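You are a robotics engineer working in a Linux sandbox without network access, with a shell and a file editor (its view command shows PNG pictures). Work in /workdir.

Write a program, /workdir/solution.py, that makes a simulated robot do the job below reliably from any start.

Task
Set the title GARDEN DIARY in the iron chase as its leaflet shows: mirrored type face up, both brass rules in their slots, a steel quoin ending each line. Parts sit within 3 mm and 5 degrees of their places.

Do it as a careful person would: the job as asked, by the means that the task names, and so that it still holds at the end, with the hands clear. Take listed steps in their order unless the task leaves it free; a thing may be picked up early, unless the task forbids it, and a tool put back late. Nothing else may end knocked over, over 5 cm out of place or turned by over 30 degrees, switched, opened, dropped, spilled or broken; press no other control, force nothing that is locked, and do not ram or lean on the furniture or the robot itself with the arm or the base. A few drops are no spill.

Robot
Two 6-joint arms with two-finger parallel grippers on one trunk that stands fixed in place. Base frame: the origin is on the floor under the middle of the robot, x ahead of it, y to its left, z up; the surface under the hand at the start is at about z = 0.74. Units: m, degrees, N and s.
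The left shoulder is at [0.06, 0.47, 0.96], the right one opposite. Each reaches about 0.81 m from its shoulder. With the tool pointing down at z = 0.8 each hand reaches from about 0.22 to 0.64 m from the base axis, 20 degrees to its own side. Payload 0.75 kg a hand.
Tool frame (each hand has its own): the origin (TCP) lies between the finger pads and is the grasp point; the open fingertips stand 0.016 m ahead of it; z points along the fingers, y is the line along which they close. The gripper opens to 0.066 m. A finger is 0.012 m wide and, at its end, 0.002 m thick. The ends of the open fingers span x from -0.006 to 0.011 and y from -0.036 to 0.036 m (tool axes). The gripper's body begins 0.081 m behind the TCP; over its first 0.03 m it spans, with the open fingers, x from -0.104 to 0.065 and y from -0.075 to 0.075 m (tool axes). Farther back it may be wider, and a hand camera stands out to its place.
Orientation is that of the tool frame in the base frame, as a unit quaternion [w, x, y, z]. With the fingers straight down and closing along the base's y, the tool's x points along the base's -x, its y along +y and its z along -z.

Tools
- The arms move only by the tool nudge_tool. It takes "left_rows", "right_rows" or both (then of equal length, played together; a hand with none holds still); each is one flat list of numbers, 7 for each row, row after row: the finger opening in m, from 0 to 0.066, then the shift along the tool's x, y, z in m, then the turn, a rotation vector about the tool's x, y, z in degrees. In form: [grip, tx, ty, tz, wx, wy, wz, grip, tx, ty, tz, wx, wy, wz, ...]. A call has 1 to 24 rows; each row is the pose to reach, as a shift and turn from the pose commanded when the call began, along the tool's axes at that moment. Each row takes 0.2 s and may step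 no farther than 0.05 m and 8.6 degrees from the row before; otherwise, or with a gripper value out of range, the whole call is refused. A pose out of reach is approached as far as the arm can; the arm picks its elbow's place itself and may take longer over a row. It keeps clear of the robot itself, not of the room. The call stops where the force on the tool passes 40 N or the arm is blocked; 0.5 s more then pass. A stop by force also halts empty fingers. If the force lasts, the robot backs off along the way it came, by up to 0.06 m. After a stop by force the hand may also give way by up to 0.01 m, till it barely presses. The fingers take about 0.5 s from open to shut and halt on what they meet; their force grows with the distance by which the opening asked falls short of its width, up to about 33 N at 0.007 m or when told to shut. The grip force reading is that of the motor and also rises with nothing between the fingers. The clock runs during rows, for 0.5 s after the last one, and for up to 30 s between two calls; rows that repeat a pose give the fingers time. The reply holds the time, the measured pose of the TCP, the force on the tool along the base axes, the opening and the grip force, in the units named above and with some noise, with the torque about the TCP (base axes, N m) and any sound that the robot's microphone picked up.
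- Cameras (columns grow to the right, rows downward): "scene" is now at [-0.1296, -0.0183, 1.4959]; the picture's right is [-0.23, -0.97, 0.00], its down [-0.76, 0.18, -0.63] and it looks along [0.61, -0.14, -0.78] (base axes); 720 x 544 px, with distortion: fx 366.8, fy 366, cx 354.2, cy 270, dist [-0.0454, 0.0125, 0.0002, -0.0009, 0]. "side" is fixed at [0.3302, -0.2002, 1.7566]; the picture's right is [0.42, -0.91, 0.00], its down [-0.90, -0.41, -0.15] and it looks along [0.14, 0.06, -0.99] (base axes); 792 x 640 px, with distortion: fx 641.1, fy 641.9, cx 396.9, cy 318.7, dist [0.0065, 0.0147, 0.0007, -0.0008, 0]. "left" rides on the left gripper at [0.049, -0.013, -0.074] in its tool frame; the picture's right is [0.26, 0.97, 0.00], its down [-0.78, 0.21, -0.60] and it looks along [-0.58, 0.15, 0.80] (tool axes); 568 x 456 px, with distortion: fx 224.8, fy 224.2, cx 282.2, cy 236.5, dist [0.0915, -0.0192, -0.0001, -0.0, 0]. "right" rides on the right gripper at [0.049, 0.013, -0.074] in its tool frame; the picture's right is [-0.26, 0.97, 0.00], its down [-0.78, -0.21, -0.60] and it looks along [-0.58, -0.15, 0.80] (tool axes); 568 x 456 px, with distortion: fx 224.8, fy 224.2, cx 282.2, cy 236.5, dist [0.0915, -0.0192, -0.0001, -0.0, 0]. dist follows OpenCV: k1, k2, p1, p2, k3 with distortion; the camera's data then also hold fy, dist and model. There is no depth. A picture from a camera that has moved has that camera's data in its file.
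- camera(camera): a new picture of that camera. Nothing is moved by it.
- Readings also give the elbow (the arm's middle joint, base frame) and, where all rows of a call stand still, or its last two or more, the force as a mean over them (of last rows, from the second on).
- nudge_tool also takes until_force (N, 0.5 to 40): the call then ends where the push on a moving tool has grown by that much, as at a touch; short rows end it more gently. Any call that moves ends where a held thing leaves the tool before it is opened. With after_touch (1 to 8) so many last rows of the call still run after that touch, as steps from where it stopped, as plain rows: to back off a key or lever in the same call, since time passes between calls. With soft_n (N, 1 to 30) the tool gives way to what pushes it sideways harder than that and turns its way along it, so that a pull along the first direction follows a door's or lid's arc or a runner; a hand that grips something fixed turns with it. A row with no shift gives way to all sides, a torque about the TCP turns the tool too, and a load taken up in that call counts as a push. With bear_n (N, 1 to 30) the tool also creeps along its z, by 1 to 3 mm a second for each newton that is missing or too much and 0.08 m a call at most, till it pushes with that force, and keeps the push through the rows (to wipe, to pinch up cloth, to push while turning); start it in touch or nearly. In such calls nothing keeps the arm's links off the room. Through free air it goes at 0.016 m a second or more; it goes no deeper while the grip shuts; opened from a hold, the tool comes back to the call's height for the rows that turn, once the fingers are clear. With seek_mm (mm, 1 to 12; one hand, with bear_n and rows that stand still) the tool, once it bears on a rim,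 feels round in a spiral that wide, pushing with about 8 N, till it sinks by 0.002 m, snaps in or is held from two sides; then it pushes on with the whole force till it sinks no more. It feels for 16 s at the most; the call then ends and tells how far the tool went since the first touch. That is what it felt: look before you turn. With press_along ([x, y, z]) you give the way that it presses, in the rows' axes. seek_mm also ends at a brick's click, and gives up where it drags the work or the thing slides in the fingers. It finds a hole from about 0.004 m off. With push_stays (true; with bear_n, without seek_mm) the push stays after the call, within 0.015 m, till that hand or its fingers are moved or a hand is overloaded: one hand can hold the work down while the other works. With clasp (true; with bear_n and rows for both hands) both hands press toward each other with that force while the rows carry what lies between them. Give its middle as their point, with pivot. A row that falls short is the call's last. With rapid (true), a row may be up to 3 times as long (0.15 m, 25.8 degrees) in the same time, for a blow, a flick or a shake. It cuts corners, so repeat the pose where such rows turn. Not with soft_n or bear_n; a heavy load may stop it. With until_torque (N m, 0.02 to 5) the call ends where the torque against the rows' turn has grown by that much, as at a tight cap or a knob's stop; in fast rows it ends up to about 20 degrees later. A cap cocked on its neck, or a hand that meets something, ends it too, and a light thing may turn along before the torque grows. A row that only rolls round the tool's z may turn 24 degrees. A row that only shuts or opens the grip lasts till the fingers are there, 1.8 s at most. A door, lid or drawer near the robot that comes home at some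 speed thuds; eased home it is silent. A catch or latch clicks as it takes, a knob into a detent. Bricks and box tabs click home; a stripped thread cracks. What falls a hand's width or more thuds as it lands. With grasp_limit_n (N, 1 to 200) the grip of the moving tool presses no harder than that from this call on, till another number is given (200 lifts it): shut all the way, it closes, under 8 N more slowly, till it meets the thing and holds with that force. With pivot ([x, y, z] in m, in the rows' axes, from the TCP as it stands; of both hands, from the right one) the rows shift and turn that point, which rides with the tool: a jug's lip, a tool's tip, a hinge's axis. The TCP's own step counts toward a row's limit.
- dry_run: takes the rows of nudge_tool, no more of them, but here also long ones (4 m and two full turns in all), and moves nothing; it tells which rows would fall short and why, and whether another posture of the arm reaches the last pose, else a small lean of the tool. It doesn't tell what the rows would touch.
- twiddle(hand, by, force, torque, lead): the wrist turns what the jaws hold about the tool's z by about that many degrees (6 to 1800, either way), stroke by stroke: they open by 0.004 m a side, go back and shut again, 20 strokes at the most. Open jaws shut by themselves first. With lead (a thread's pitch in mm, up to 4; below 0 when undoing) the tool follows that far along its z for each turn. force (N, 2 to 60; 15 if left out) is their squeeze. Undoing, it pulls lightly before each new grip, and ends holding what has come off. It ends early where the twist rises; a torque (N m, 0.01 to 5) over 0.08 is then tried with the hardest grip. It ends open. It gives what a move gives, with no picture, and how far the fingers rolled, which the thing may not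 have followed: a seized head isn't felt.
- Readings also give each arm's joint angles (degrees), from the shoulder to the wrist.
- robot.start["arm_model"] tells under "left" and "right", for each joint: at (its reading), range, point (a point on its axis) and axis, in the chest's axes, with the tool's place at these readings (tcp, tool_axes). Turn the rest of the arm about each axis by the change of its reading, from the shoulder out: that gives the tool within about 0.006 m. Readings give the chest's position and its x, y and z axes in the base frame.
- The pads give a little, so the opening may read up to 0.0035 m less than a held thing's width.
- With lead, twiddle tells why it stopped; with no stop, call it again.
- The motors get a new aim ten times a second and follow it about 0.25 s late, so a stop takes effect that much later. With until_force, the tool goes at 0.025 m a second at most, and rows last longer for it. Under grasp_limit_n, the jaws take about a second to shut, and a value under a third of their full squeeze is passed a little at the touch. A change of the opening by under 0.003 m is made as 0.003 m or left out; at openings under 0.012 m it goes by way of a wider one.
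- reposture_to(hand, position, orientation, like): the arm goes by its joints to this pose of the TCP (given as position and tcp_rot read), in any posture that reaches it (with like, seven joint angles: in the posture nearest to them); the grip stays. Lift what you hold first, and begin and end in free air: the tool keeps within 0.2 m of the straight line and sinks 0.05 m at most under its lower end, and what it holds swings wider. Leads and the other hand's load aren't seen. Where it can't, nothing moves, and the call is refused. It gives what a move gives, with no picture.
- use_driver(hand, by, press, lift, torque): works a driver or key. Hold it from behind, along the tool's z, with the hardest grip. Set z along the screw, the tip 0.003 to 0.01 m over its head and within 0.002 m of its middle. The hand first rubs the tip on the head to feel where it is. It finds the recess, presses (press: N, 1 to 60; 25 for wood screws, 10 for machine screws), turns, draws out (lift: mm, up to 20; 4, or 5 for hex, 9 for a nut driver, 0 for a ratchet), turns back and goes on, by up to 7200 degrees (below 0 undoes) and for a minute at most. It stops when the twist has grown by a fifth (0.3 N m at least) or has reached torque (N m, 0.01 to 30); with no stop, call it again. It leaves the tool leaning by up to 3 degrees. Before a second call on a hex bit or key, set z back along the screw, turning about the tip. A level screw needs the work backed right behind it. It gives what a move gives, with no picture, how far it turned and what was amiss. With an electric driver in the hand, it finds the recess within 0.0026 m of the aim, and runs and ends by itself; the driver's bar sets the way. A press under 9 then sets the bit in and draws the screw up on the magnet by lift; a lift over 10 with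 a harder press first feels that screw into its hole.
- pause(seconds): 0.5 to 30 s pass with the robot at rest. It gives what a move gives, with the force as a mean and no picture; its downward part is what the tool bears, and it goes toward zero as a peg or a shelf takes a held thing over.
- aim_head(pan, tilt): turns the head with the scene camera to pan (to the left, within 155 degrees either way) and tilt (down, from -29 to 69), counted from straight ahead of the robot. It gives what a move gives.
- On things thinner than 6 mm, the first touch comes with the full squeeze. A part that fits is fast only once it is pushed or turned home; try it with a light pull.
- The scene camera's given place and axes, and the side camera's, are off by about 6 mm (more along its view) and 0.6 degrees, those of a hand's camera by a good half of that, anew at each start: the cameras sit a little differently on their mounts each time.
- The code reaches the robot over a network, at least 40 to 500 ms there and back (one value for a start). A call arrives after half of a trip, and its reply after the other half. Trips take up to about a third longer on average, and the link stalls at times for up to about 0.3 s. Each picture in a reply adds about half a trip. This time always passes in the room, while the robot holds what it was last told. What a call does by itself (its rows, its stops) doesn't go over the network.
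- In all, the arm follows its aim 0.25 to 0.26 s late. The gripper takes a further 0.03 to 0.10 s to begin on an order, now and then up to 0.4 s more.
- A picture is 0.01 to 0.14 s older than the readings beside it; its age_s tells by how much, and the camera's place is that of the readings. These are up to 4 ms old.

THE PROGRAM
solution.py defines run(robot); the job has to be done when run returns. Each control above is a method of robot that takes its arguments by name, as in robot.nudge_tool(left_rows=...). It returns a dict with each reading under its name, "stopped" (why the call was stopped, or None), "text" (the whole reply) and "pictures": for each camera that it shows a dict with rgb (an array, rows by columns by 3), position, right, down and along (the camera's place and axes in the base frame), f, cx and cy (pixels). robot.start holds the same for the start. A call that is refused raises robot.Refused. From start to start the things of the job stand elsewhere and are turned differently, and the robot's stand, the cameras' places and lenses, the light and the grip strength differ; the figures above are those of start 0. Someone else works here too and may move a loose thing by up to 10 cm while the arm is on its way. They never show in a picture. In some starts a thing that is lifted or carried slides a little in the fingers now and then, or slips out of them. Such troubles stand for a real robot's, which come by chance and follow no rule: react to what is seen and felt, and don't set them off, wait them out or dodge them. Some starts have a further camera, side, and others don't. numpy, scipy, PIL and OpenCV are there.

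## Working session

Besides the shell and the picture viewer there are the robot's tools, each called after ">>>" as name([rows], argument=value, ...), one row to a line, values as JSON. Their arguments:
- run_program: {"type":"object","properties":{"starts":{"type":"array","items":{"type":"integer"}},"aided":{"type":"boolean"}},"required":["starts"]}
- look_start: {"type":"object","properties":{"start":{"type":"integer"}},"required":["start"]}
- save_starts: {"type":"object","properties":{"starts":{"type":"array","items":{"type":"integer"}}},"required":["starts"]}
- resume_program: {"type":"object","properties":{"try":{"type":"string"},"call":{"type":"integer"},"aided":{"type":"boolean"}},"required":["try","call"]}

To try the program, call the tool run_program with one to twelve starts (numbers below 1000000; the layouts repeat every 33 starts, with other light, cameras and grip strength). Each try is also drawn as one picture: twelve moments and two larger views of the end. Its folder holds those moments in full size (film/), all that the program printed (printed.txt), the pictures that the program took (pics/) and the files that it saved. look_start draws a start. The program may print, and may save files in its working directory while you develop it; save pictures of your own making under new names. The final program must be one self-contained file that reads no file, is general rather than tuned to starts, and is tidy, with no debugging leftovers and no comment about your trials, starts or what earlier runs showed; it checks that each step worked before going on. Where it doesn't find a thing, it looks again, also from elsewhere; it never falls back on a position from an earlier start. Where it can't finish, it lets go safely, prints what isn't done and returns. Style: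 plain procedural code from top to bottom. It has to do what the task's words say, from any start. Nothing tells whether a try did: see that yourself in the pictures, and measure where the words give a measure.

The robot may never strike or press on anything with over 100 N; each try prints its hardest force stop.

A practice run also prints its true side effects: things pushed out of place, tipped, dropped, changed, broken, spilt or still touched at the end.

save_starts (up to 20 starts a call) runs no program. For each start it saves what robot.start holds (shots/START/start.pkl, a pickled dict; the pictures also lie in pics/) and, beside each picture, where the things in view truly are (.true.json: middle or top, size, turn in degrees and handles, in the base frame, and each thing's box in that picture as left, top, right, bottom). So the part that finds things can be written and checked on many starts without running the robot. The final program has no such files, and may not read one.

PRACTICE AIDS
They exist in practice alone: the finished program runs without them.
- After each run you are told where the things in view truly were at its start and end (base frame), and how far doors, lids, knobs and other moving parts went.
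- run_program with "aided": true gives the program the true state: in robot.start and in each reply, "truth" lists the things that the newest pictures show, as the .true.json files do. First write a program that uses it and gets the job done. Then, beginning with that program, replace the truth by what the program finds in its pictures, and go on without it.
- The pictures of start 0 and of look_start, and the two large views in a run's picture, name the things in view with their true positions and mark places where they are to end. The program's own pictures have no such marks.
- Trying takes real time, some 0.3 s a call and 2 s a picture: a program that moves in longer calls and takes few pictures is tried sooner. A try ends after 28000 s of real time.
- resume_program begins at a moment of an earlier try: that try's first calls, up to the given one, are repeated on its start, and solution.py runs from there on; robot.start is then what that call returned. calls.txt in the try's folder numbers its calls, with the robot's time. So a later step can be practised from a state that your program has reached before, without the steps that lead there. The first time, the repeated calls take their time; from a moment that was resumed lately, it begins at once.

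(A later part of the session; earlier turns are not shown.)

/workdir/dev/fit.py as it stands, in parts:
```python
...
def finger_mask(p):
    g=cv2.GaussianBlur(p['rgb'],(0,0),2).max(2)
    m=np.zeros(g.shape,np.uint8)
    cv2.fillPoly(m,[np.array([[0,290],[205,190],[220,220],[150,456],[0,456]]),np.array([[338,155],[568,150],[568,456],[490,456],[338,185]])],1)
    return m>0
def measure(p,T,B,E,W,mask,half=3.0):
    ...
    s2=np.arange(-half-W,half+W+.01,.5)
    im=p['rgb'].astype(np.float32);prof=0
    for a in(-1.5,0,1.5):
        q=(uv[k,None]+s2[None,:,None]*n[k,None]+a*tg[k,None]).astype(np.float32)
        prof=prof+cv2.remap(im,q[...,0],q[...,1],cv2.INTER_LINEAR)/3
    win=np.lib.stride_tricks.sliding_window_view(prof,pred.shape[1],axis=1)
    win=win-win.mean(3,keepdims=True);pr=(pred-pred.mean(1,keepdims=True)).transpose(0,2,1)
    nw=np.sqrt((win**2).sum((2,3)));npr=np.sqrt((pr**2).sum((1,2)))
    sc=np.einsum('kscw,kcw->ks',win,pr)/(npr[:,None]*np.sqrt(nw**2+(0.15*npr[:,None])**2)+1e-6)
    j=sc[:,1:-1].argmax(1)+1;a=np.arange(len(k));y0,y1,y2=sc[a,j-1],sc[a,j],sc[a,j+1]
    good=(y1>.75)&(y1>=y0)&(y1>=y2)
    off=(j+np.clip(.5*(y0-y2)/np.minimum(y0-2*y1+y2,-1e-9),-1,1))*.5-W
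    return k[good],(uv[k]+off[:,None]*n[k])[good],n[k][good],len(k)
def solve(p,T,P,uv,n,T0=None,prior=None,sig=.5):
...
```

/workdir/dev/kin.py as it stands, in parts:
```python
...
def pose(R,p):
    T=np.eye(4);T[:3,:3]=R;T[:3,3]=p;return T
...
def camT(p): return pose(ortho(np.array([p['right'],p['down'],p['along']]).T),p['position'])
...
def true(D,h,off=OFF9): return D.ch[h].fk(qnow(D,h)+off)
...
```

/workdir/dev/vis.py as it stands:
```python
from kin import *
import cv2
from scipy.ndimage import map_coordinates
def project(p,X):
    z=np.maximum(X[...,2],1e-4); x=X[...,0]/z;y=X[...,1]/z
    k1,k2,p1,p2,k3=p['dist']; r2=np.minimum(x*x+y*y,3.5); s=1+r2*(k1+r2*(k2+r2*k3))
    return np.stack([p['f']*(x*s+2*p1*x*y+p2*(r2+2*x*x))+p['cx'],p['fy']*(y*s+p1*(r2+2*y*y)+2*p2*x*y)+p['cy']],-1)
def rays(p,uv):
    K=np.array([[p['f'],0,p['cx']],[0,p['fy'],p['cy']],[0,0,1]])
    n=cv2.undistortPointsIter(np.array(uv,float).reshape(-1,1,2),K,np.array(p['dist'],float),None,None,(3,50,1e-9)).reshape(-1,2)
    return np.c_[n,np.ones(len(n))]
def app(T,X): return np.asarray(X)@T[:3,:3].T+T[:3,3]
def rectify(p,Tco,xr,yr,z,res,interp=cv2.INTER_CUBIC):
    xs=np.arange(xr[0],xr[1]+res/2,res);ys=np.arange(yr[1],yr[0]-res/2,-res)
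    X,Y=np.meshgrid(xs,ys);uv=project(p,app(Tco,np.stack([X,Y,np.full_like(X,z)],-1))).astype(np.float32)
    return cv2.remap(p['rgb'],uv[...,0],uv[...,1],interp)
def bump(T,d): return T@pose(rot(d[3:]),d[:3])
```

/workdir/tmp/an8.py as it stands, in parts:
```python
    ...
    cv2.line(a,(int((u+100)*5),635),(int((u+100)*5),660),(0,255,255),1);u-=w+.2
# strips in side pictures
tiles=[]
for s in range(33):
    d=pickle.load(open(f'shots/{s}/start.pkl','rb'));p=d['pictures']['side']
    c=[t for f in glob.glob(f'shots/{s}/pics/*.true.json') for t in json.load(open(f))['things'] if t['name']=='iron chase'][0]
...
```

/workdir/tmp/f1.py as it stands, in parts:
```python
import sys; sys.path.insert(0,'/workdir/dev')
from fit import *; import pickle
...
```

View /workdir/tmp/a.png

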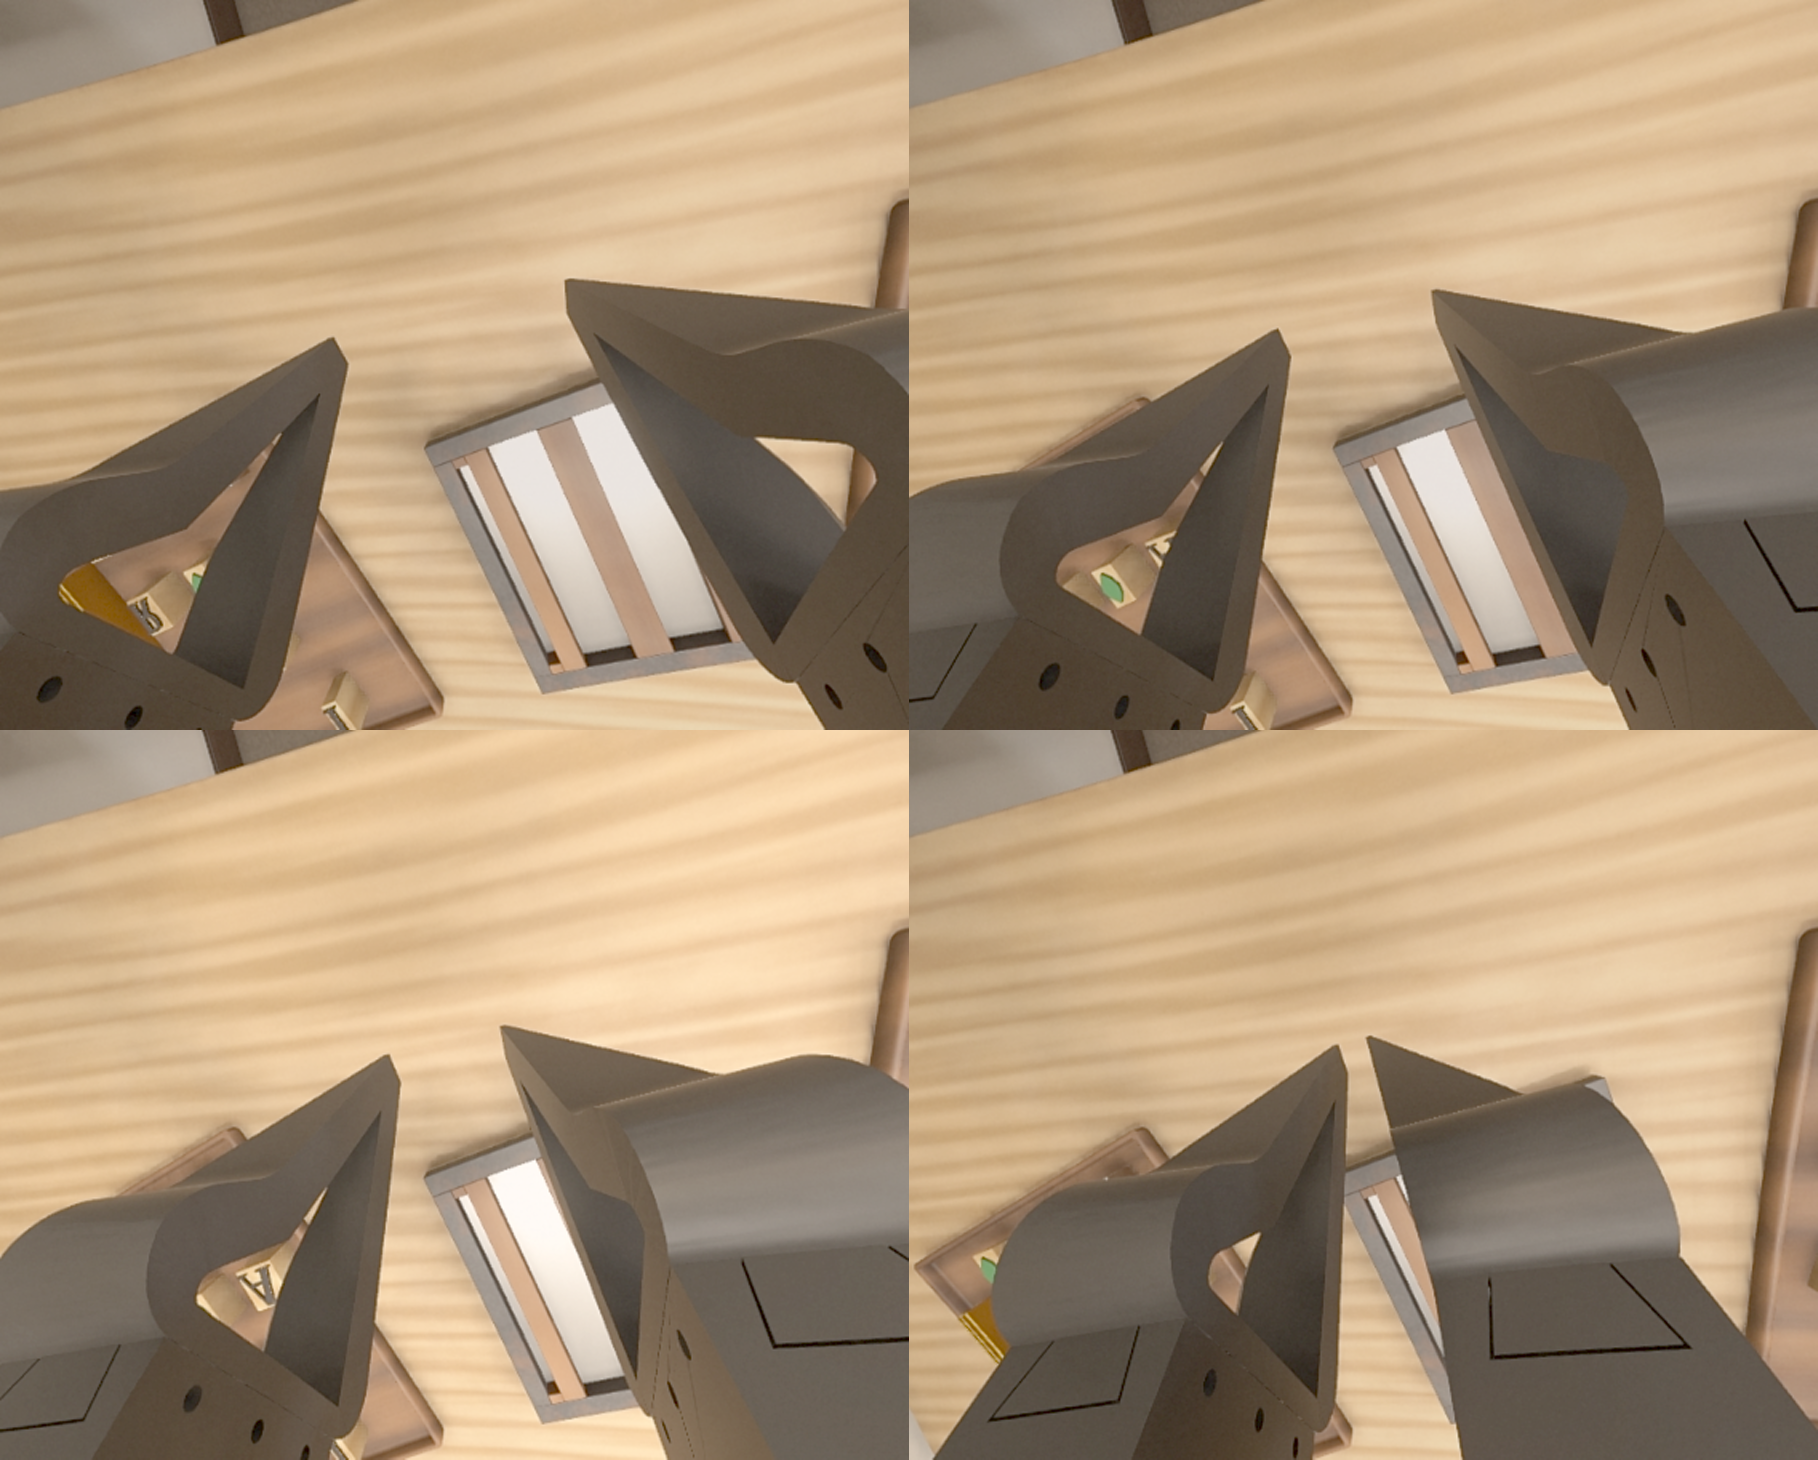

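```bash
cd /workdir && cat > tmp/l2.py <<'E'
import sys; sys.path.insert(0,'/workdir/dev')
from fit import *; import pickle,json
ims=[]
for s in range(33):
    st=pickle.load(open(f'shots/{s}/start.pkl','rb'));p=st['pictures']['scene']
    T=inv(camT(p))@pose(Rz(-90),[0,0,0])
    res=.0035
    im=rectify(p,T,(-.4,.75),(.15,.9),.745,res).copy()
    px=lambda x,y:(int((-y+.4)/res),int((.9-x)/res))
    for y in(.47,-.47): cv2.circle(im,px(.06,y),int(.585/res),(0,0,255),1)
    cv2.circle(im,px(.06,-.47),int(.49/res),(0,255,0),1)
    cv2.putText(im,str(s),(3,15),0,.6,(255,0,0),2);ims.append(im)
ims+= [ims[0]*0]*3
cv2.imwrite('tmp/a.png',np.vstack([np.hstack(ims[k:k+6]) for k in range(0,36,6)])[:,:,::-1])
E
python tmp/l2.py
```

```text
(no output)
```

View /workdir/tmp/a.png

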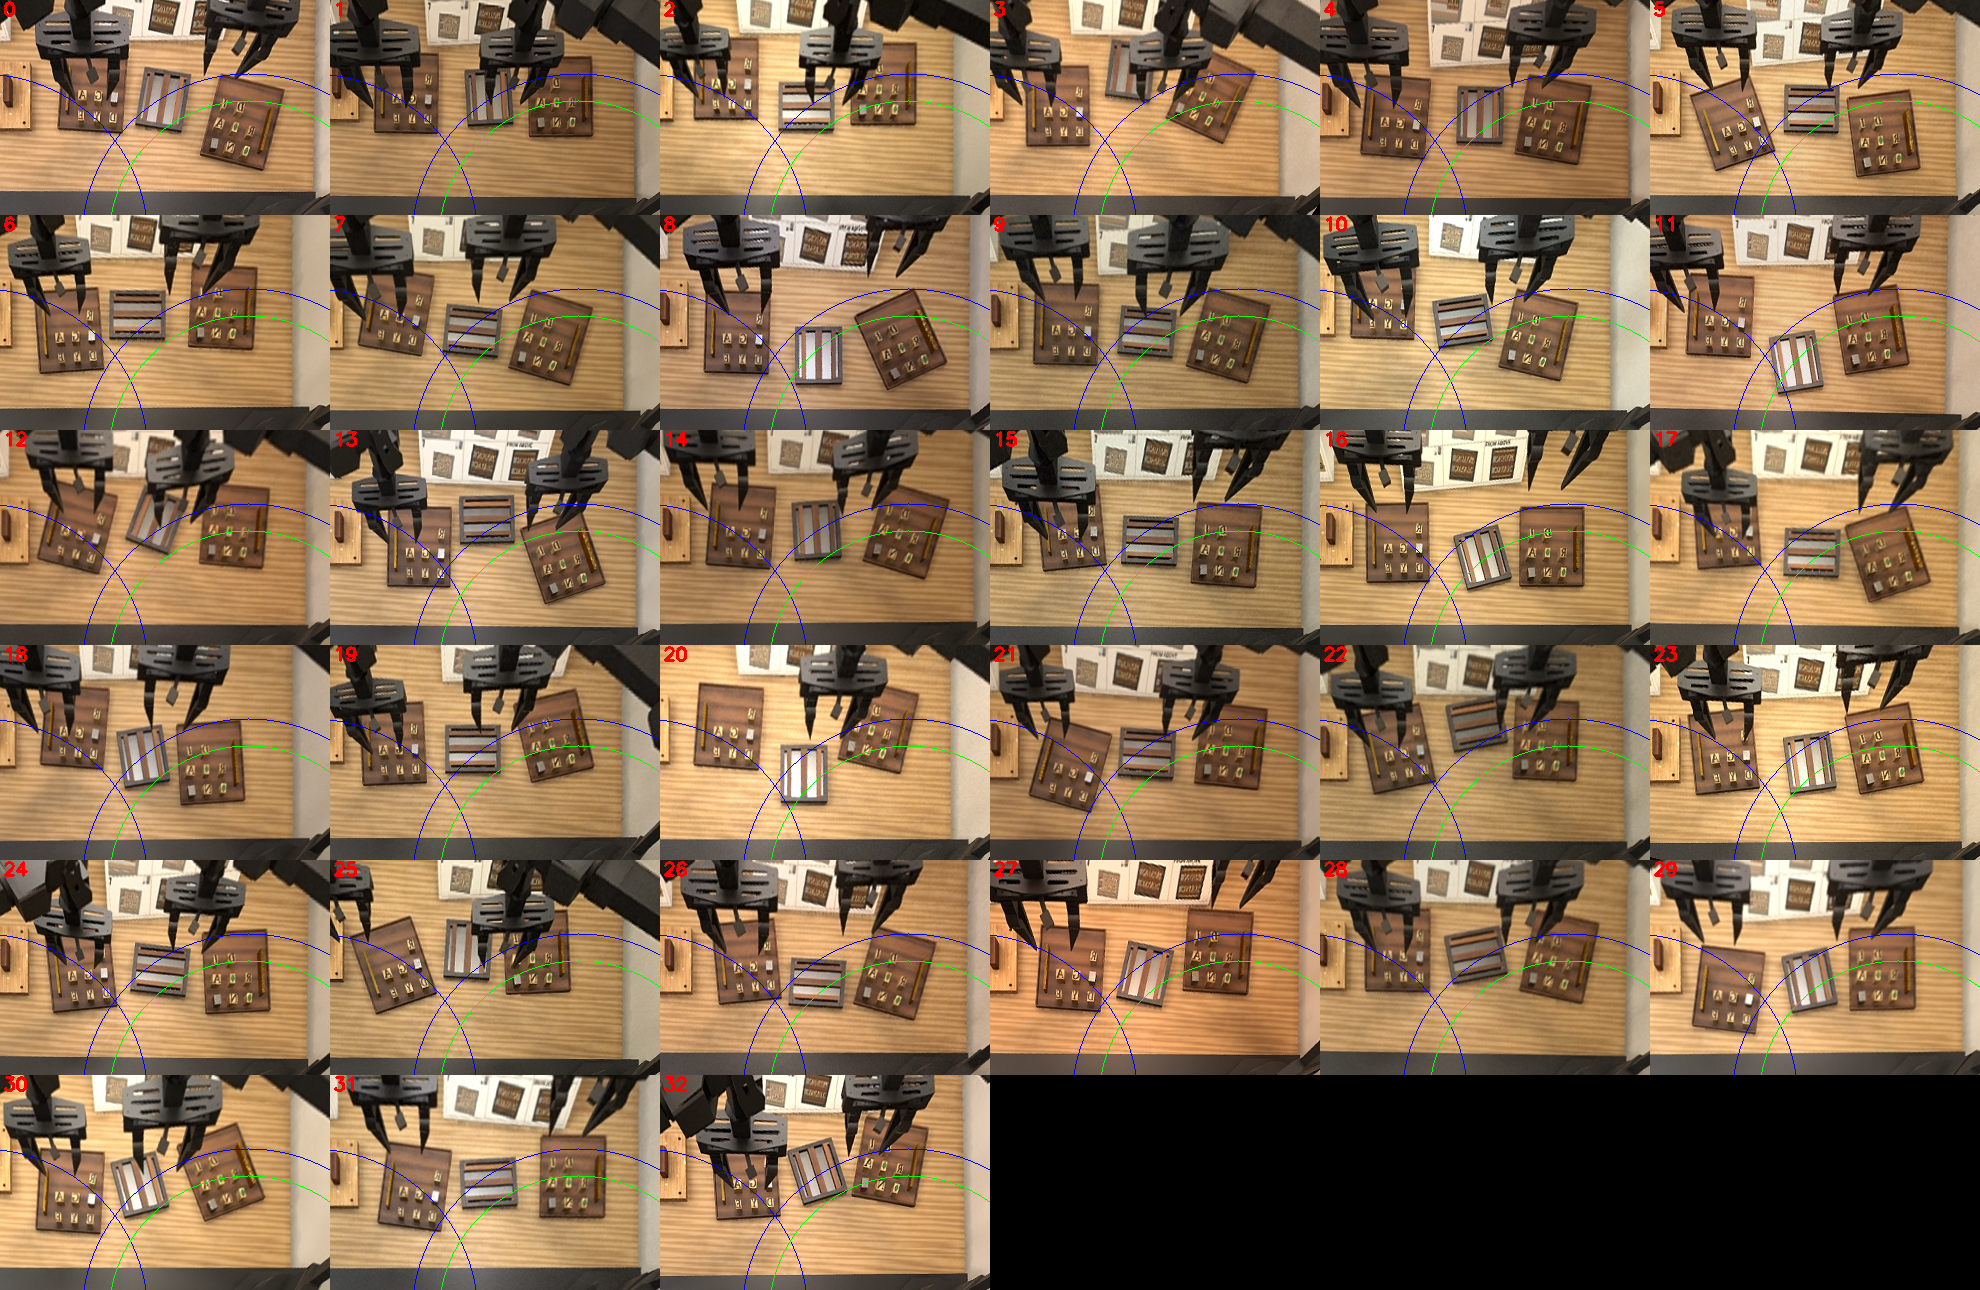

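```bash
cd /workdir && cat > tmp/gl2.py <<'E'
import sys; sys.path.insert(0,'/workdir/dev')
from fit import *; import pickle
np.set_printoptions(precision=2,suppress=True,linewidth=200)
W={'g':24,'a':28,'r':20,'d':23,'e':18,'n':26,'i':13,'y':22,'leaf':17}
obs=[o for o in pickle.load(open('tmp/gl1.pkl','rb')) if o['s']>.7]
Ls={r:pickle.load(open(f'runs/{r}/log.pkl','rb')) for r in('008_start30','008_start8')}
res=.0001;out=[];polys={}
for k in W:
    st=[]
    for o in obs:
        if o['k']!=k: continue
        p=Ls[o['run']]['log'][o['i']]['pics'][0]
        im=rectify(p,o['T'],(-.016,.016),(-.018,.018),.0225 if k!='leaf' else .0215,res).astype(np.float32)
        f=im[...,0]
        inner=f[25:-25,160-W[k]*5+5:160+W[k]*5-5]
        lo,hi=np.percentile(inner,15),np.percentile(inner,80)
        st.append((f-lo)/(hi-lo))
    m=np.mean(st,0);m=cv2.GaussianBlur(m,(0,0),1)
    b=(m<.47).astype(np.uint8);b[:,:160-W[k]*5+5]=0;b[:,160+W[k]*5-4:]=0;b[:26]=0;b[-26:]=0
    cs,hi=cv2.findContours(b,cv2.RETR_CCOMP,cv2.CHAIN_APPROX_NONE)
    cs=[cv2.approxPolyDP(c,3.2,True) for c in cs if cv2.contourArea(c)>600]
    polys[k]=[np.c_[c[:,0,0]-160,180-c[:,0,1]] for c in cs]
    im=cv2.cvtColor(np.clip(m*200,0,255).astype(np.uint8),cv2.COLOR_GRAY2BGR)
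    cv2.polylines(im,cs,True,(0,0,255),1)
    for c in cs:
        for v in c[:,0]: cv2.circle(im,tuple(v),2,(0,255,0),-1)
    out.append(im);print(k,[len(c) for c in cs])
pickle.dump(polys,open('tmp/gl2.pkl','wb'))
out.append(out[0]*0)
cv2.imwrite('tmp/a.png',np.vstack([np.hstack(out[:5]),np.hstack(out[5:])]))
E
python tmp/gl2.py
```

```text
g [35]
a [21, 7]
r [27, 9]
d [16, 13]
e [33]
n [35]
i [17]
y [26]
leaf [10]
```

View /workdir/tmp/a.png

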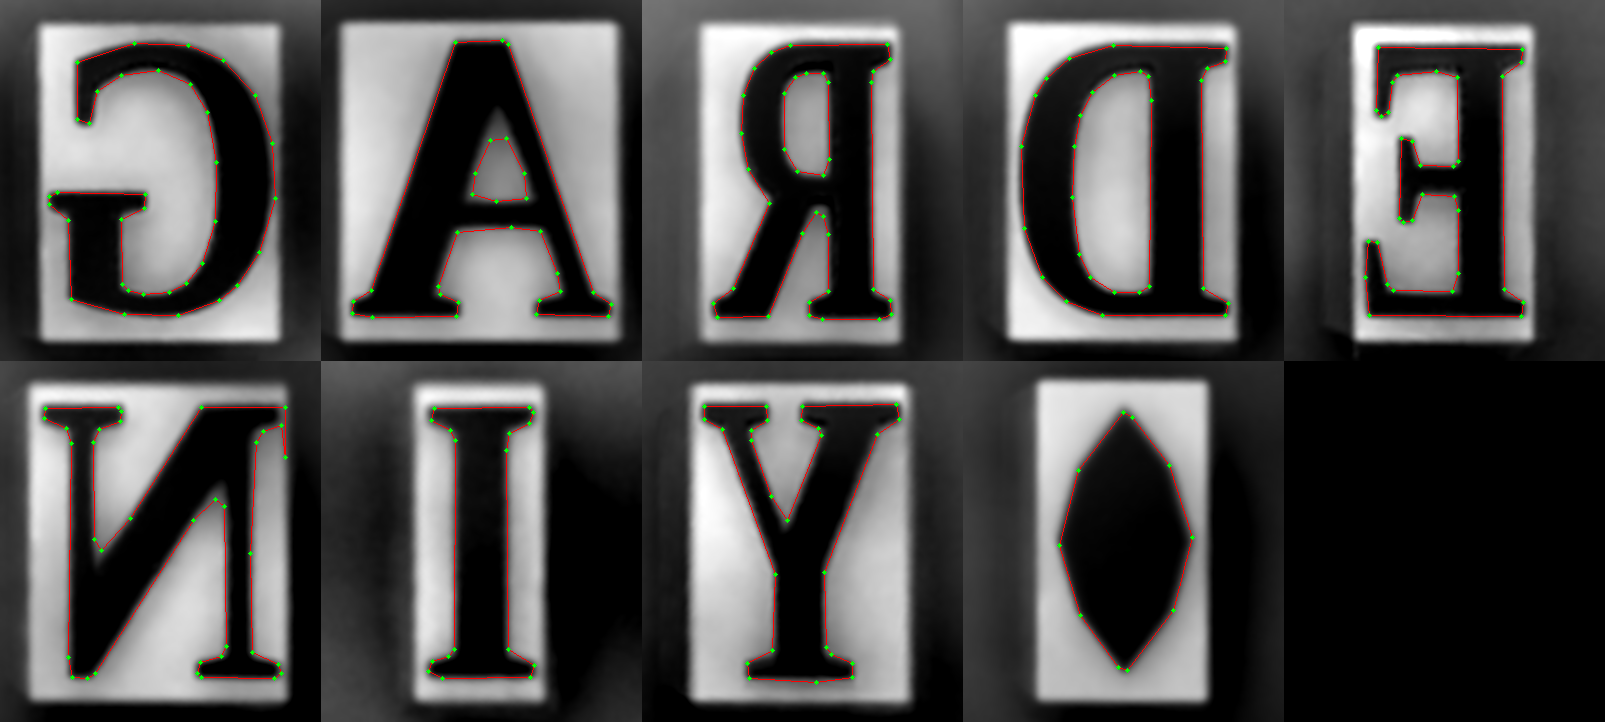

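```bash
cd /workdir && cat > tmp/f2.py <<'E'
import sys; sys.path.insert(0,'/workdir/dev')
from fit import *; import pickle,json
ims=[]
for run in('008_start30','008_start8'):
    L=pickle.load(open(f'runs/{run}/log.pkl','rb'))
    idx=[i for i,e in enumerate(L['log']) if 'rule' in e['tag']];print(idx)
    ims.append(np.hstack([L['log'][i]['pics'][0]['rgb'][:,:,::-1] for i in idx[:3]]))
cv2.imwrite('tmp/a.png',np.vstack(ims))
zs=[];ch=[]
for s in range(33):
    st=pickle.load(open(f'shots/{s}/start.pkl','rb'));ch.append(st['chest position'])
    t=json.load(open(f'shots/{s}/pics/000_scene.true.json'))
    t=t if isinstance(t,list) else t['things']
    zs+=[(x['name'],x['centre'][2]) for x in t if 'chase' in x['name'] or 'rule' in x['name']]
print(set(zs),np.ptp(ch,axis=0))
E
python tmp/f2.py
```

```text
[23, 24, 25]
[23, 24, 25]
{('iron chase', 0.748), ('brass rule', 0.756)} [0.0004 0.0004 0.0004]
```

View /workdir/tmp/a.png

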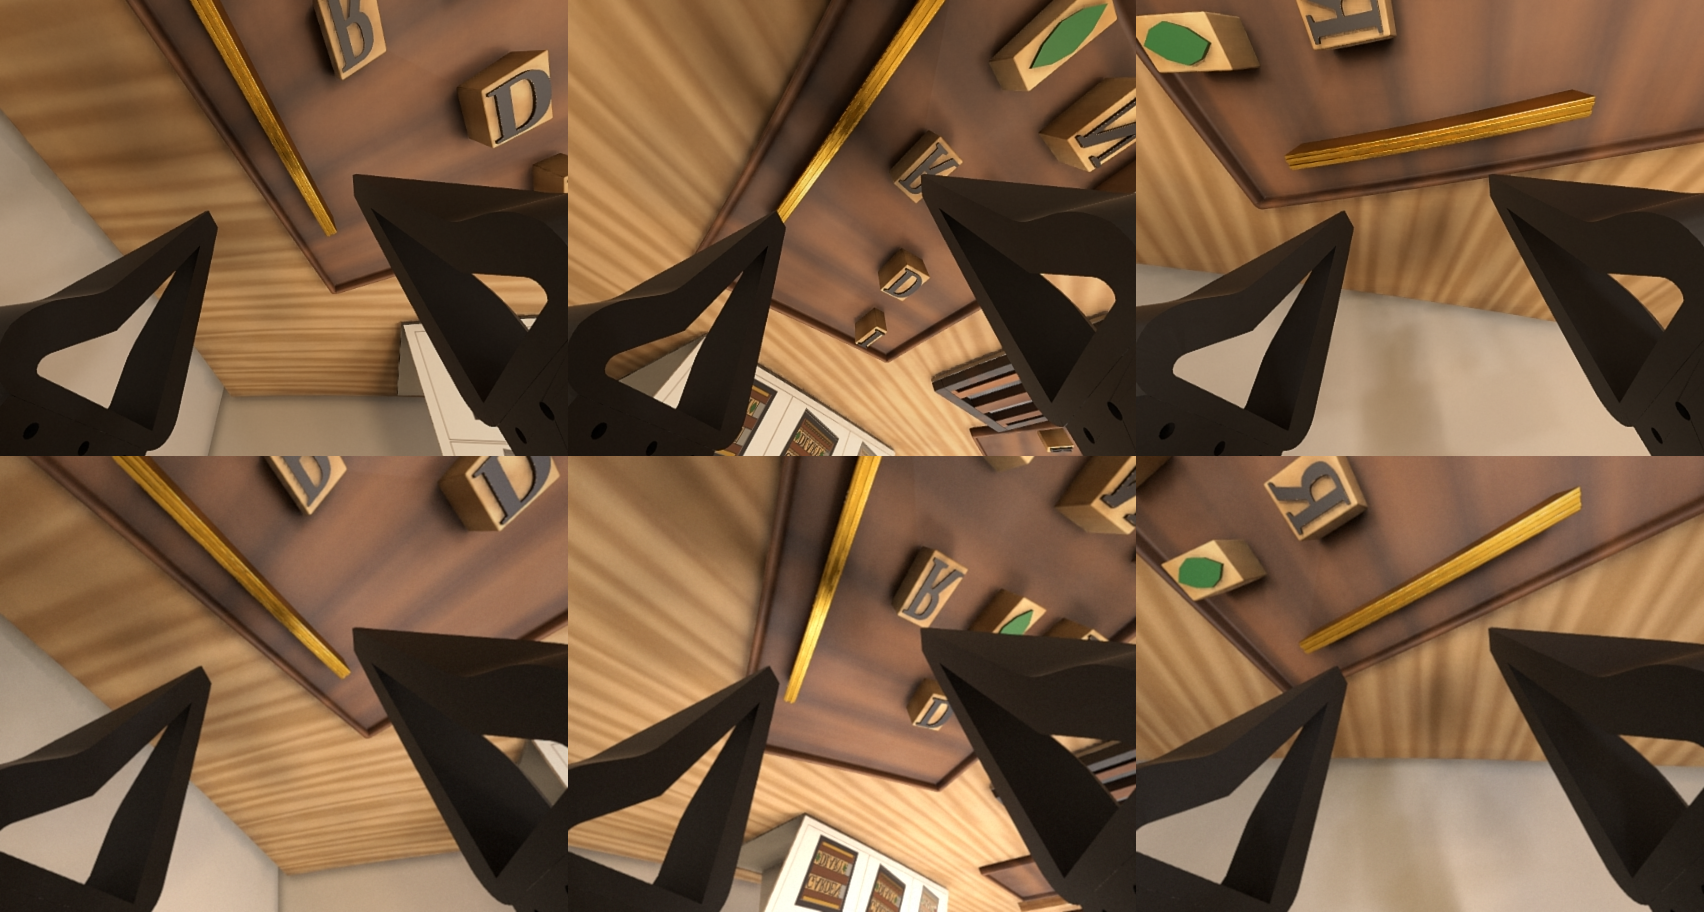

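```bash
mkdir -p /workdir/src && cd /workdir && cat > src/10_geometry.py <<'E'
# ---------------------------------------------------------------- geometry

def turn(vector):
    """Rotation matrix of a rotation vector in radians."""
    return cv2.Rodrigues(np.array(vector, float))[0]


def about(axis, degrees):
    return turn(np.eye(3)["xyz".index(axis)] * np.radians(degrees))


def pose(rotation=np.eye(3), position=(0, 0, 0)):
    T = np.eye(4)
    T[:3, :3], T[:3, 3] = rotation, position
    return T


def shift(x=0.0, y=0.0, z=0.0):
    return pose(position=(x, y, z))


def spin(axis, degrees):
    return pose(about(axis, degrees))


def flat(x, y, z, yaw=0.0):
    return pose(about("z", yaw), (x, y, z))


def yaw_of(T):
    return np.degrees(np.arctan2(T[1, 0] - T[0, 1], T[0, 0] + T[1, 1]))


def lean_of(T):
    return np.degrees(np.arccos(np.clip(T[2, 2], -1, 1)))


def wrap(degrees, period=360.0):
    return (degrees + period / 2) % period - period / 2


def inverse(T):
    return pose(T[:3, :3].T, -T[:3, :3].T @ T[:3, 3])


def apply(T, points):
    return np.asarray(points) @ T[:3, :3].T + T[:3, 3]


def twist(T):
    """A pose as six numbers: its shift and its rotation vector."""
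    return np.r_[T[:3, 3], Rotation.from_matrix(T[:3, :3]).as_rotvec()]


def untwist(six):
    return pose(turn(six[3:]), six[:3])


def apart(A, B):
    """Distance between two poses, seen from above."""
    return np.linalg.norm(A[:2, 3] - B[:2, 3])


def squared_up(matrix):
    u, _, v = np.linalg.svd(matrix)
    return u @ v


def project(view, points):
    """Pixels of points that are given in the camera's frame."""
    depth = np.maximum(points[..., 2], 1e-4)
    x, y = points[..., 0] / depth, points[..., 1] / depth
    k1, k2, p1, p2, k3 = view["dist"]
    r2 = np.minimum(x * x + y * y, 3.5)
    scale = 1 + r2 * (k1 + r2 * (k2 + r2 * k3))
    return np.stack([view["f"] * (x * scale + 2 * p1 * x * y + p2 * (r2 + 2 * x * x)) + view["cx"],
                     view["fy"] * (y * scale + 2 * p2 * x * y + p1 * (r2 + 2 * y * y)) + view["cy"]], -1)


def rays(view, pixels):
    """Directions of pixels in the camera's frame."""
    lens = np.array([[view["f"], 0, view["cx"]], [0, view["fy"], view["cy"]], [0, 0, 1]])
    plane = cv2.undistortPointsIter(np.array(pixels, float).reshape(-1, 1, 2), lens, np.array(view["dist"], float),
                                    None, None, (cv2.TERM_CRITERIA_COUNT, 10, 0)).reshape(-1, 2)
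    return np.c_[plane, np.ones(len(plane))]


def sample(image, pixels, outside=0):
    pixels = pixels.astype(np.float32)
    return cv2.remap(image, pixels[..., 0], pixels[..., 1], cv2.INTER_LINEAR, borderValue=outside)
E
cat > src/20_models.py <<'E'
# ---------------------------------------------------------------- models of the things

def block(low, high, colours, relief=None):
    """A box with a top and a side colour; a relief is a box cut to the outline of a glyph."""
    low, high = np.array(low, float), np.array(high, float)
    return dict(T=shift(*(low + high) / 2), half=(high - low) / 2, colours=colours, relief=relief)


def placed(model, T):
    return [dict(box, T=T @ box["T"]) for box in model]


def glyph_outlines(kind):
    return [np.array(loop.split(), float).reshape(-1, 2) * 1e-4 for loop in GLYPHS[kind].split("/")]


@functools.cache
def glyph_stencil(kind):
    """The glyph as a picture of 0.1 mm pixels, indexed by [y, x], its middle at [200, 200]."""
    loops = [np.round(loop * 1e4 + 200).astype(np.int32) for loop in glyph_outlines(kind)]
    return cv2.fillPoly(np.zeros((401, 401), np.uint8), loops, 1)


def part_model(kind):
    """A part's frame has its origin in the middle of the foot, x along the line and y toward the glyph's head."""
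    x, y, z = SIZE[kind]
    body = block([-x / 2, -y / 2, 0], [x / 2, y / 2, z], {"quoin": STEEL, "rule": BRASS}.get(kind, BOXWOOD))
    if kind not in GLYPHS:
        return [body]
    colours, height = (GREEN, LEAF_RELIEF) if kind == "leaf" else (INK, RELIEF)
    return [body, block([-x / 2, -y / 2, z], [x / 2, y / 2, z + height], colours, kind)]


def chase_model():
    """The chase's frame has its origin on the table under its middle, x along the lines and y toward the first line."""
    model = [block([-INNER[0], -INNER[1], 0], [*INNER, BED], BED_COLOURS),
             block([-INNER[0], -CHANNEL[0], 0], [INNER[0], CHANNEL[0], STRIP], FURNITURE),
             block([INNER[0], -OUTER[1], 0], [*OUTER, FRAME], IRON),
             block([-INNER[0], INNER[1], 0], [INNER[0], OUTER[1], FRAME], IRON),
             block([-INNER[0], CHANNEL[1], 0], [INNER[0], SLOT[0], STRIP], FURNITURE),
             block([SLOT_END, SLOT[0], 0], [INNER[0], SLOT[1], STRIP], FURNITURE),
             block([-INNER[0], SLOT[0], 0], [-SLOT_END, SLOT[1], STRIP], FURNITURE)]
    return model + placed(model[2:], spin("z", 180))


def cast(eye, directions, model, ground):
    """The colours that rays from the eye meet in a model."""
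    nearest = np.full(len(directions), np.inf)
    colours = np.tile(np.array(ground, float), (len(directions), 1))
    for box in model:
        start, along = apply(inverse(box["T"]), eye), directions @ box["T"][:3, :3] + 1e-12
        middle, reach = -start / along, box["half"] / np.abs(along)
        entries = middle - reach
        entry, leave = entries.max(1), (middle + reach).min(1)
        hit = np.flatnonzero((entry < leave) & (entry > 0) & (entry < nearest))
        side = entries[hit, 2] < entry[hit]
        if box["relief"]:
            depths = np.linspace(entry[hit], leave[hit], 5)
            cells = np.round((start[:2] + depths[..., None] * along[hit, :2]) * 1e4).astype(int) + 200
            inside = glyph_stencil(box["relief"])[cells[..., 1], cells[..., 0]] > 0
            hit, side = hit[inside.any(0)], (side | ~inside[0])[inside.any(0)]
        nearest[hit] = entry[hit]
        colours[hit] = np.array(box["colours"], float)[side.astype(int)]
    return colours


def edge_points(model, spacing):
    """Points along all edges of a model, and the edges' directions there."""
    points, directions = [], []
    for box in model:
        x, y, z = box["half"]
        loops = glyph_outlines(box["relief"]) if box["relief"] else [np.array([[x, y], [-x, y], [-x, -y], [x, -y]])]
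        edges = [([*a, level], [*b, level]) for loop in loops for a, b in zip(loop, np.roll(loop, 1, 0)) for level in (z, -z)]
        if not box["relief"]:
            edges += [([*corner, z], [*corner, -z]) for corner in loops[0]]
        for a, b in apply(box["T"], np.array(edges)):
            length = np.linalg.norm(b - a)
            count = int(length / spacing + 0.3)
            points += [a + (b - a) * (i + 0.5) / count for i in range(count)]
            directions += [(b - a) / length] * count
    return np.array(points), np.array(directions)


# ---------------------------------------------------------------- fitting a model to a picture

PROFILE = 3.0   # pixels on each side of an edge that are compared


def match_edges(view, T, edges, scene, ground, reach):
    """Finds a model's visible edges within reach pixels of where the pose T (in the camera's frame) puts them.

    Returns the points found, their pixels, the edges' normals in the picture and how many points were sought."""
    points, directions = edges
    seen = apply(T, points)
    pixels = project(view, seen)
    along = project(view, apply(T, points + 1e-4 * directions)) - pixels
    along /= np.linalg.norm(along, axis=1, keepdims=True) + 1e-12
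    normals = np.c_[-along[:, 1], along[:, 0]]
    back = inverse(T)

    def across(keep, offsets):
        return pixels[keep, None] + np.asarray(offsets)[None, :, None] * normals[keep, None]

    def expected(keep, offsets):
        colours = cast(back[:3, 3], rays(view, across(keep, offsets)) @ back[:3, :3].T, scene, ground)
        return colours.reshape(len(keep), len(offsets), 3)

    keep = np.flatnonzero((seen[:, 2] > 0.02) & (np.hypot(seen[:, 0], seen[:, 1]) < 1.7 * seen[:, 2]))
    if len(keep):
        keep = keep[sample(view["open"], across(keep, [-PROFILE - 1, 0, PROFILE + 1])).min(1) > 0]
    if len(keep):
        keep = keep[np.ptp(expected(keep, [-0.35, 0.35]), axis=1).max(1) > 25]
    if not len(keep):
        return points[:0], pixels[:0], normals[:0], 0
    wanted = expected(keep, np.arange(-PROFILE - 2, PROFILE + 2.01, 0.25) + 1e-3)
    wanted = np.sqrt(gaussian_filter1d(wanted ** 2, 4.0, axis=1))[:, 8:-8:2].transpose(0, 2, 1)
    wanted -= wanted.mean(2, keepdims=True)
    line = across(keep, np.arange(-PROFILE - reach, PROFILE + reach + 0.01, 0.5))
    real = sum(sample(view["image"], line + side * along[keep, None]) for side in (-1, 0, 1)) / 3
    real = np.lib.stride_tricks.sliding_window_view(real, wanted.shape[2], axis=1)
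    real = real - real.mean(3, keepdims=True)
    strength = np.sqrt((wanted ** 2).sum((1, 2)))[:, None] + 1e-6
    score = np.einsum("kscw,kcw->ks", real, wanted) / strength / np.sqrt((real ** 2).sum((2, 3)) + (0.15 * strength) ** 2)
    best = score[:, 1:-1].argmax(1) + 1
    before, peak, after = (score[np.arange(len(keep)), best + i] for i in (-1, 0, 1))
    offset = (best + np.clip(0.5 * (before - after) / np.minimum(before - 2 * peak + after, -1e-9), -1, 1)) * 0.5 - reach
    good = (peak > 0.75) & (peak >= before) & (peak >= after)
    return points[keep][good], (pixels[keep] + offset[:, None] * normals[keep])[good], normals[keep][good], len(keep)


def fit_model(view, guess, model, leeway, reaches, around=(), ground=TABLE_COLOUR, spacing=0.0015):
    """Refines a model's pose in the camera's frame; leeway is how far the guess may be off, as a twist.

    Returns the pose, the share of the visible edges that agree, their number and the pose's information matrix."""
    edges, T = edge_points(model, spacing), guess
    prior = np.diag(1 / np.square(leeway))
    for reach in reaches:
        points, pixels, normals, sought = match_edges(view, T, edges, [*model, *around], ground, reach)
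        if len(points) < 8:
            return dict(T=guess, share=0.0, count=0, information=np.zeros((6, 6)))

        def misses(T):
            return ((project(view, apply(T, points)) - pixels) * normals).sum(1)

        for _ in range(5):
            miss = misses(T)
            slope = np.stack([(misses(T @ untwist(step)) - miss) / 1e-5 for step in np.eye(6) * 1e-5], 1)
            spread = max(0.6, 1.5 * np.median(np.abs(miss)))
            weight = 1 / (1 + (miss / spread) ** 2) ** 2 / spread ** 2
            information = slope.T @ (slope * weight[:, None])
            T = T @ untwist(-np.linalg.solve(information + prior, slope.T @ (weight * miss) + prior @ twist(inverse(guess) @ T)))
    count = int((np.abs(misses(T)) < 0.8).sum())
    return dict(T=T, share=count / sought, count=count, information=information)
E
cat > tmp/gl3.py <<'E'
import sys; sys.path.insert(0,'/workdir/dev')
import pickle,functools,numpy as np,cv2
from scipy.ndimage import gaussian_filter1d
from scipy.spatial.transform import Rotation
from fit import finger_mask
np.set_printoptions(precision=2,suppress=True,linewidth=200)
px={ # tile pixel coordinates
'G':"77 62 105 50 135 43 188 45 223 60 255 95 272 143 275 198 259 252 237 285 212 303 178 315 124 314 71 299 69 212 50 207 50 194 146 194 146 207 122 212 122 286 143 294 169 292 186 283 202 263 215 221 216 162 207 112 190 84 158 70 121 75 97 91 90 123 77 123",
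'A':"134 42 186 42 274 296 290 301 290 316 215 316 215 301 240 296 218 226 136 226 114 296 138 301 138 316 31 316 31 301 48 296/177 95 210 203 144 203",
'R':"140 46 248 45 248 60 230 66 230 296 249 301 249 318 168 318 168 301 187 296 187 200 174 200 126 318 72 318 72 301 88 296 128 200 108 174 99 133 101 95 114 64/187 68 187 180 158 176 143 152 142 95 156 72",
'D':"150 45 264 47 264 61 240 66 240 296 265 301 265 316 139 316 103 301 79 277 61 228 58 146 72 95 86 75 106 58/187 68 187 296 151 293 127 277 116 254 109 197 111 146 117 115 129 92 151 74",
'E':"93 47 239 48 239 62 219 66 219 296 239 301 239 316 83 316 83 242 95 242 104 294 175 294 175 192 135 192 128 221 116 221 116 138 128 138 135 168 175 168 175 70 111 70 104 115 93 115",
'N':"44 47 121 47 121 61 94 66 94 205 201 47 281 47 281 61 252 66 252 296 280 301 280 317 199 317 199 301 226 296 226 112 92 317 70 317 70 66 44 61",
'I':"110 47 211 47 211 61 186 66 186 296 212 301 212 317 109 317 109 301 134 296 134 66 110 61",
'Y':"62 44 125 44 125 59 106 64 145 165 183 64 160 59 160 44 257 44 257 59 238 64 182 211 183 296 211 301 211 318 106 318 106 301 132 296 133 213 79 64 62 59",
'leaf':"162 49 207 104 229 180 209 252 162 311 116 254 96 182 115 108"}
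poly={k:[np.c_[a[:,0]-163,180-a[:,1]] for a in[np.array(l.split(),float).reshape(-1,2) for l in v.split('/')]] for k,v in px.items()}
W={'G':24,'A':28,'R':20,'D':23,'E':18,'N':26,'I':13,'Y':22,'leaf':17}
SIZE={k:[w/1000,.032,.021] for k,w in W.items()}
GLYPHS={};RELIEF=.002;LEAF_RELIEF=.001
TABLE_COLOUR=(195,150,90);TRAY_COLOUR=(105,68,45);BOXWOOD=((200,160,95),(125,92,46));INK=((70,66,62),(40,35,30));GREEN=((70,120,55),(35,60,28));STEEL=BRASS=None
exec(open('src/10_geometry.py').read());exec(open('src/20_models.py').read())
def setg():
    for k in poly: GLYPHS[k]='/'.join(' '.join('%.1f'%x for x in l.ravel()) for l in poly[k])
    glyph_stencil.cache_clear()
obs=[o for o in pickle.load(open('tmp/gl1.pkl','rb')) if o['s']>.7 and o['k']!='quoin']
Ls={r:pickle.load(open(f'runs/{r}/log.pkl','rb')) for r in('008_start30','008_start8')}
for o in obs:
    p=Ls[o['run']]['log'][o['i']]['pics'][0];m=finger_mask(p);m=m if o['h']=='right' else m[:,::-1]
    o['v']=dict(p,image=p['rgb'].astype(np.float32),open=(~m).astype(np.uint8));o['k']=o['k'].upper() if len(o['k'])==1 else o['k']
for it in range(5):
    setg()
    # joint linear step: unknown = vertices, sizes, relief; poses eliminated
    idx={};n=0
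    for k in poly:
        for j,l in enumerate(poly[k]): idx[k,j]=n;n+=l.size
    for k in poly: idx[k]=n;n+=1
    idx['h']=n;idx['rel']=n+1;idx['lrel']=n+2;idx['bloom']=n+3;n+=4
    H=np.zeros((n,n));g=np.zeros(n);sh=[];md=[]
    for o in obs:
        k=o['k'];M=part_model(k);v=o['v']
        f=fit_model(v,o['T'],M,(.01,)*3+(.04,)*3,(3,2),ground=TRAY_COLOUR,spacing=.001);T=o['T']=f['T'];sh.append(f['share'])
        Js=[];Jp=[];rs=[]
        for bi in(0,1):
            P,uv,nn,_=match_edges(v,T,edge_points(M[bi:bi+1],.0007),M,TRAY_COLOUR,2)
            F=lambda T,P:((project(v,apply(T,P))-uv)*nn).sum(1)
            r=F(T,P);jp=np.stack([(F(T@untwist(d),P)-r)/1e-5 for d in np.eye(6)*1e-5],1);G=jp[:,:3]*1e-4
            J=np.zeros((len(P),n));w,_,h=SIZE[k]
            if bi==0:
                J[:,idx[k]]=G[:,0]*P[:,0]/w;J[:,idx['h']]=-G[:,2]*(1-P[:,2]/h)
            else:
                J[:,idx['lrel' if k=='leaf' else 'rel']]=G[:,2]*(P[:,2]>h+1e-4)
                for a,p in enumerate(P[:,:2]*1e4):
                    best=(9e9,)
                    for j,l in enumerate(poly[k]):
                        d=np.roll(l,-1,0)-l;t=np.clip(((p-l)*d).sum(1)/(d*d).sum(1),0,1);e=np.linalg.norm(l+t[:,None]*d-p,axis=1);i=e.argmin()
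                        if e[i]<best[0]: best=(e[i],j,i,t[i],len(l))
                    _,j,i,t,m=best
                    J[a,idx[k,j]+2*i:idx[k,j]+2*i+2]+=G[a,:2]*(1-t);i=(i+1)%m;J[a,idx[k,j]+2*i:idx[k,j]+2*i+2]+=G[a,:2]*t
            Js.append(J);Jp.append(jp);rs.append(r)
        J=np.vstack(Js);jp=np.vstack(Jp);r=np.concatenate(rs);w=1/(1+(r/.6)**2)/.6;md.append(np.median(abs(r)))
        J=J*w[:,None];jp=jp*w[:,None];r=r*w
        Ai=np.linalg.inv(jp.T@jp+np.diag([1e4]*3+[1e3]*3));B=J.T@jp
        H+=J.T@J-B@Ai@B.T;g+=J.T@r-B@Ai@jp.T@r
    d=-np.linalg.solve(H+np.eye(n)*.3,g)
    for k in poly:
        for j,l in enumerate(poly[k]): l+=d[idx[k,j]:idx[k,j]+l.size].reshape(-1,2)
        SIZE[k][0]+=d[idx[k]]*1e-4;SIZE[k][2]+=d[idx['h']]*1e-4
    RELIEF+=d[idx['rel']]*1e-4;LEAF_RELIEF+=d[idx['lrel']]*1e-4
    print(it,np.mean(sh).round(3),np.mean(md).round(3),{k:round(float(SIZE[k][0])*1000,2) for k in poly},SIZE['G'][2],RELIEF,LEAF_RELIEF,flush=True)
setg();pickle.dump((poly,SIZE,obs),open('tmp/gl3.pkl','wb'))
cv2.imwrite('tmp/a.png',np.hstack([glyph_stencil(k)[::-1,50:-50]*255 for k in poly])[::2,::2])
E
time python tmp/gl3.py
```

```text
0 0.923 0.216 {'G': 24.07, 'A': 27.84, 'R': 19.92, 'D': 22.98, 'E': 18.12, 'N': 26.04, 'I': 13.0, 'Y': 21.82, 'leaf': 16.97} 0.020895254309197756 0.0021027055293840434 0.0013580787755722381
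1 0.973 0.15 {'G': 24.14, 'A': 27.73, 'R': 19.86, 'D': 22.97, 'E': 18.19, 'N': 26.07, 'I': 13.0, 'Y': 21.75, 'leaf': 16.97} 0.020815354902875005 0.0021657336270917045 0.0016357655791881386
2 0.982 0.131 {'G': 24.21, 'A': 27.65, 'R': 19.85, 'D': 22.96, 'E': 18.24, 'N': 26.08, 'I': 13.0, 'Y': 21.68, 'leaf': 16.97} 0.020764718100974612 0.0022059756000807253 0.00186997778854991
3 0.982 0.122 {'G': 24.25, 'A': 27.61, 'R': 19.84, 'D': 22.94, 'E': 18.27, 'N': 26.1, 'I': 12.99, 'Y': 21.64, 'leaf': 16.96} 0.02066554784284622 0.0022271512585655177 0.0020197721607644707
4 0.982 0.117 {'G': 24.3, 'A': 27.58, 'R': 19.84, 'D': 22.93, 'E': 18.3, 'N': 26.11, 'I': 12.98, 'Y': 21.59, 'leaf': 16.94} 0.020563684508451446 0.002272983777635207 0.0021340439784525494
real	0m20.304s
user	0m37.913s
sys	0m1.272s
```

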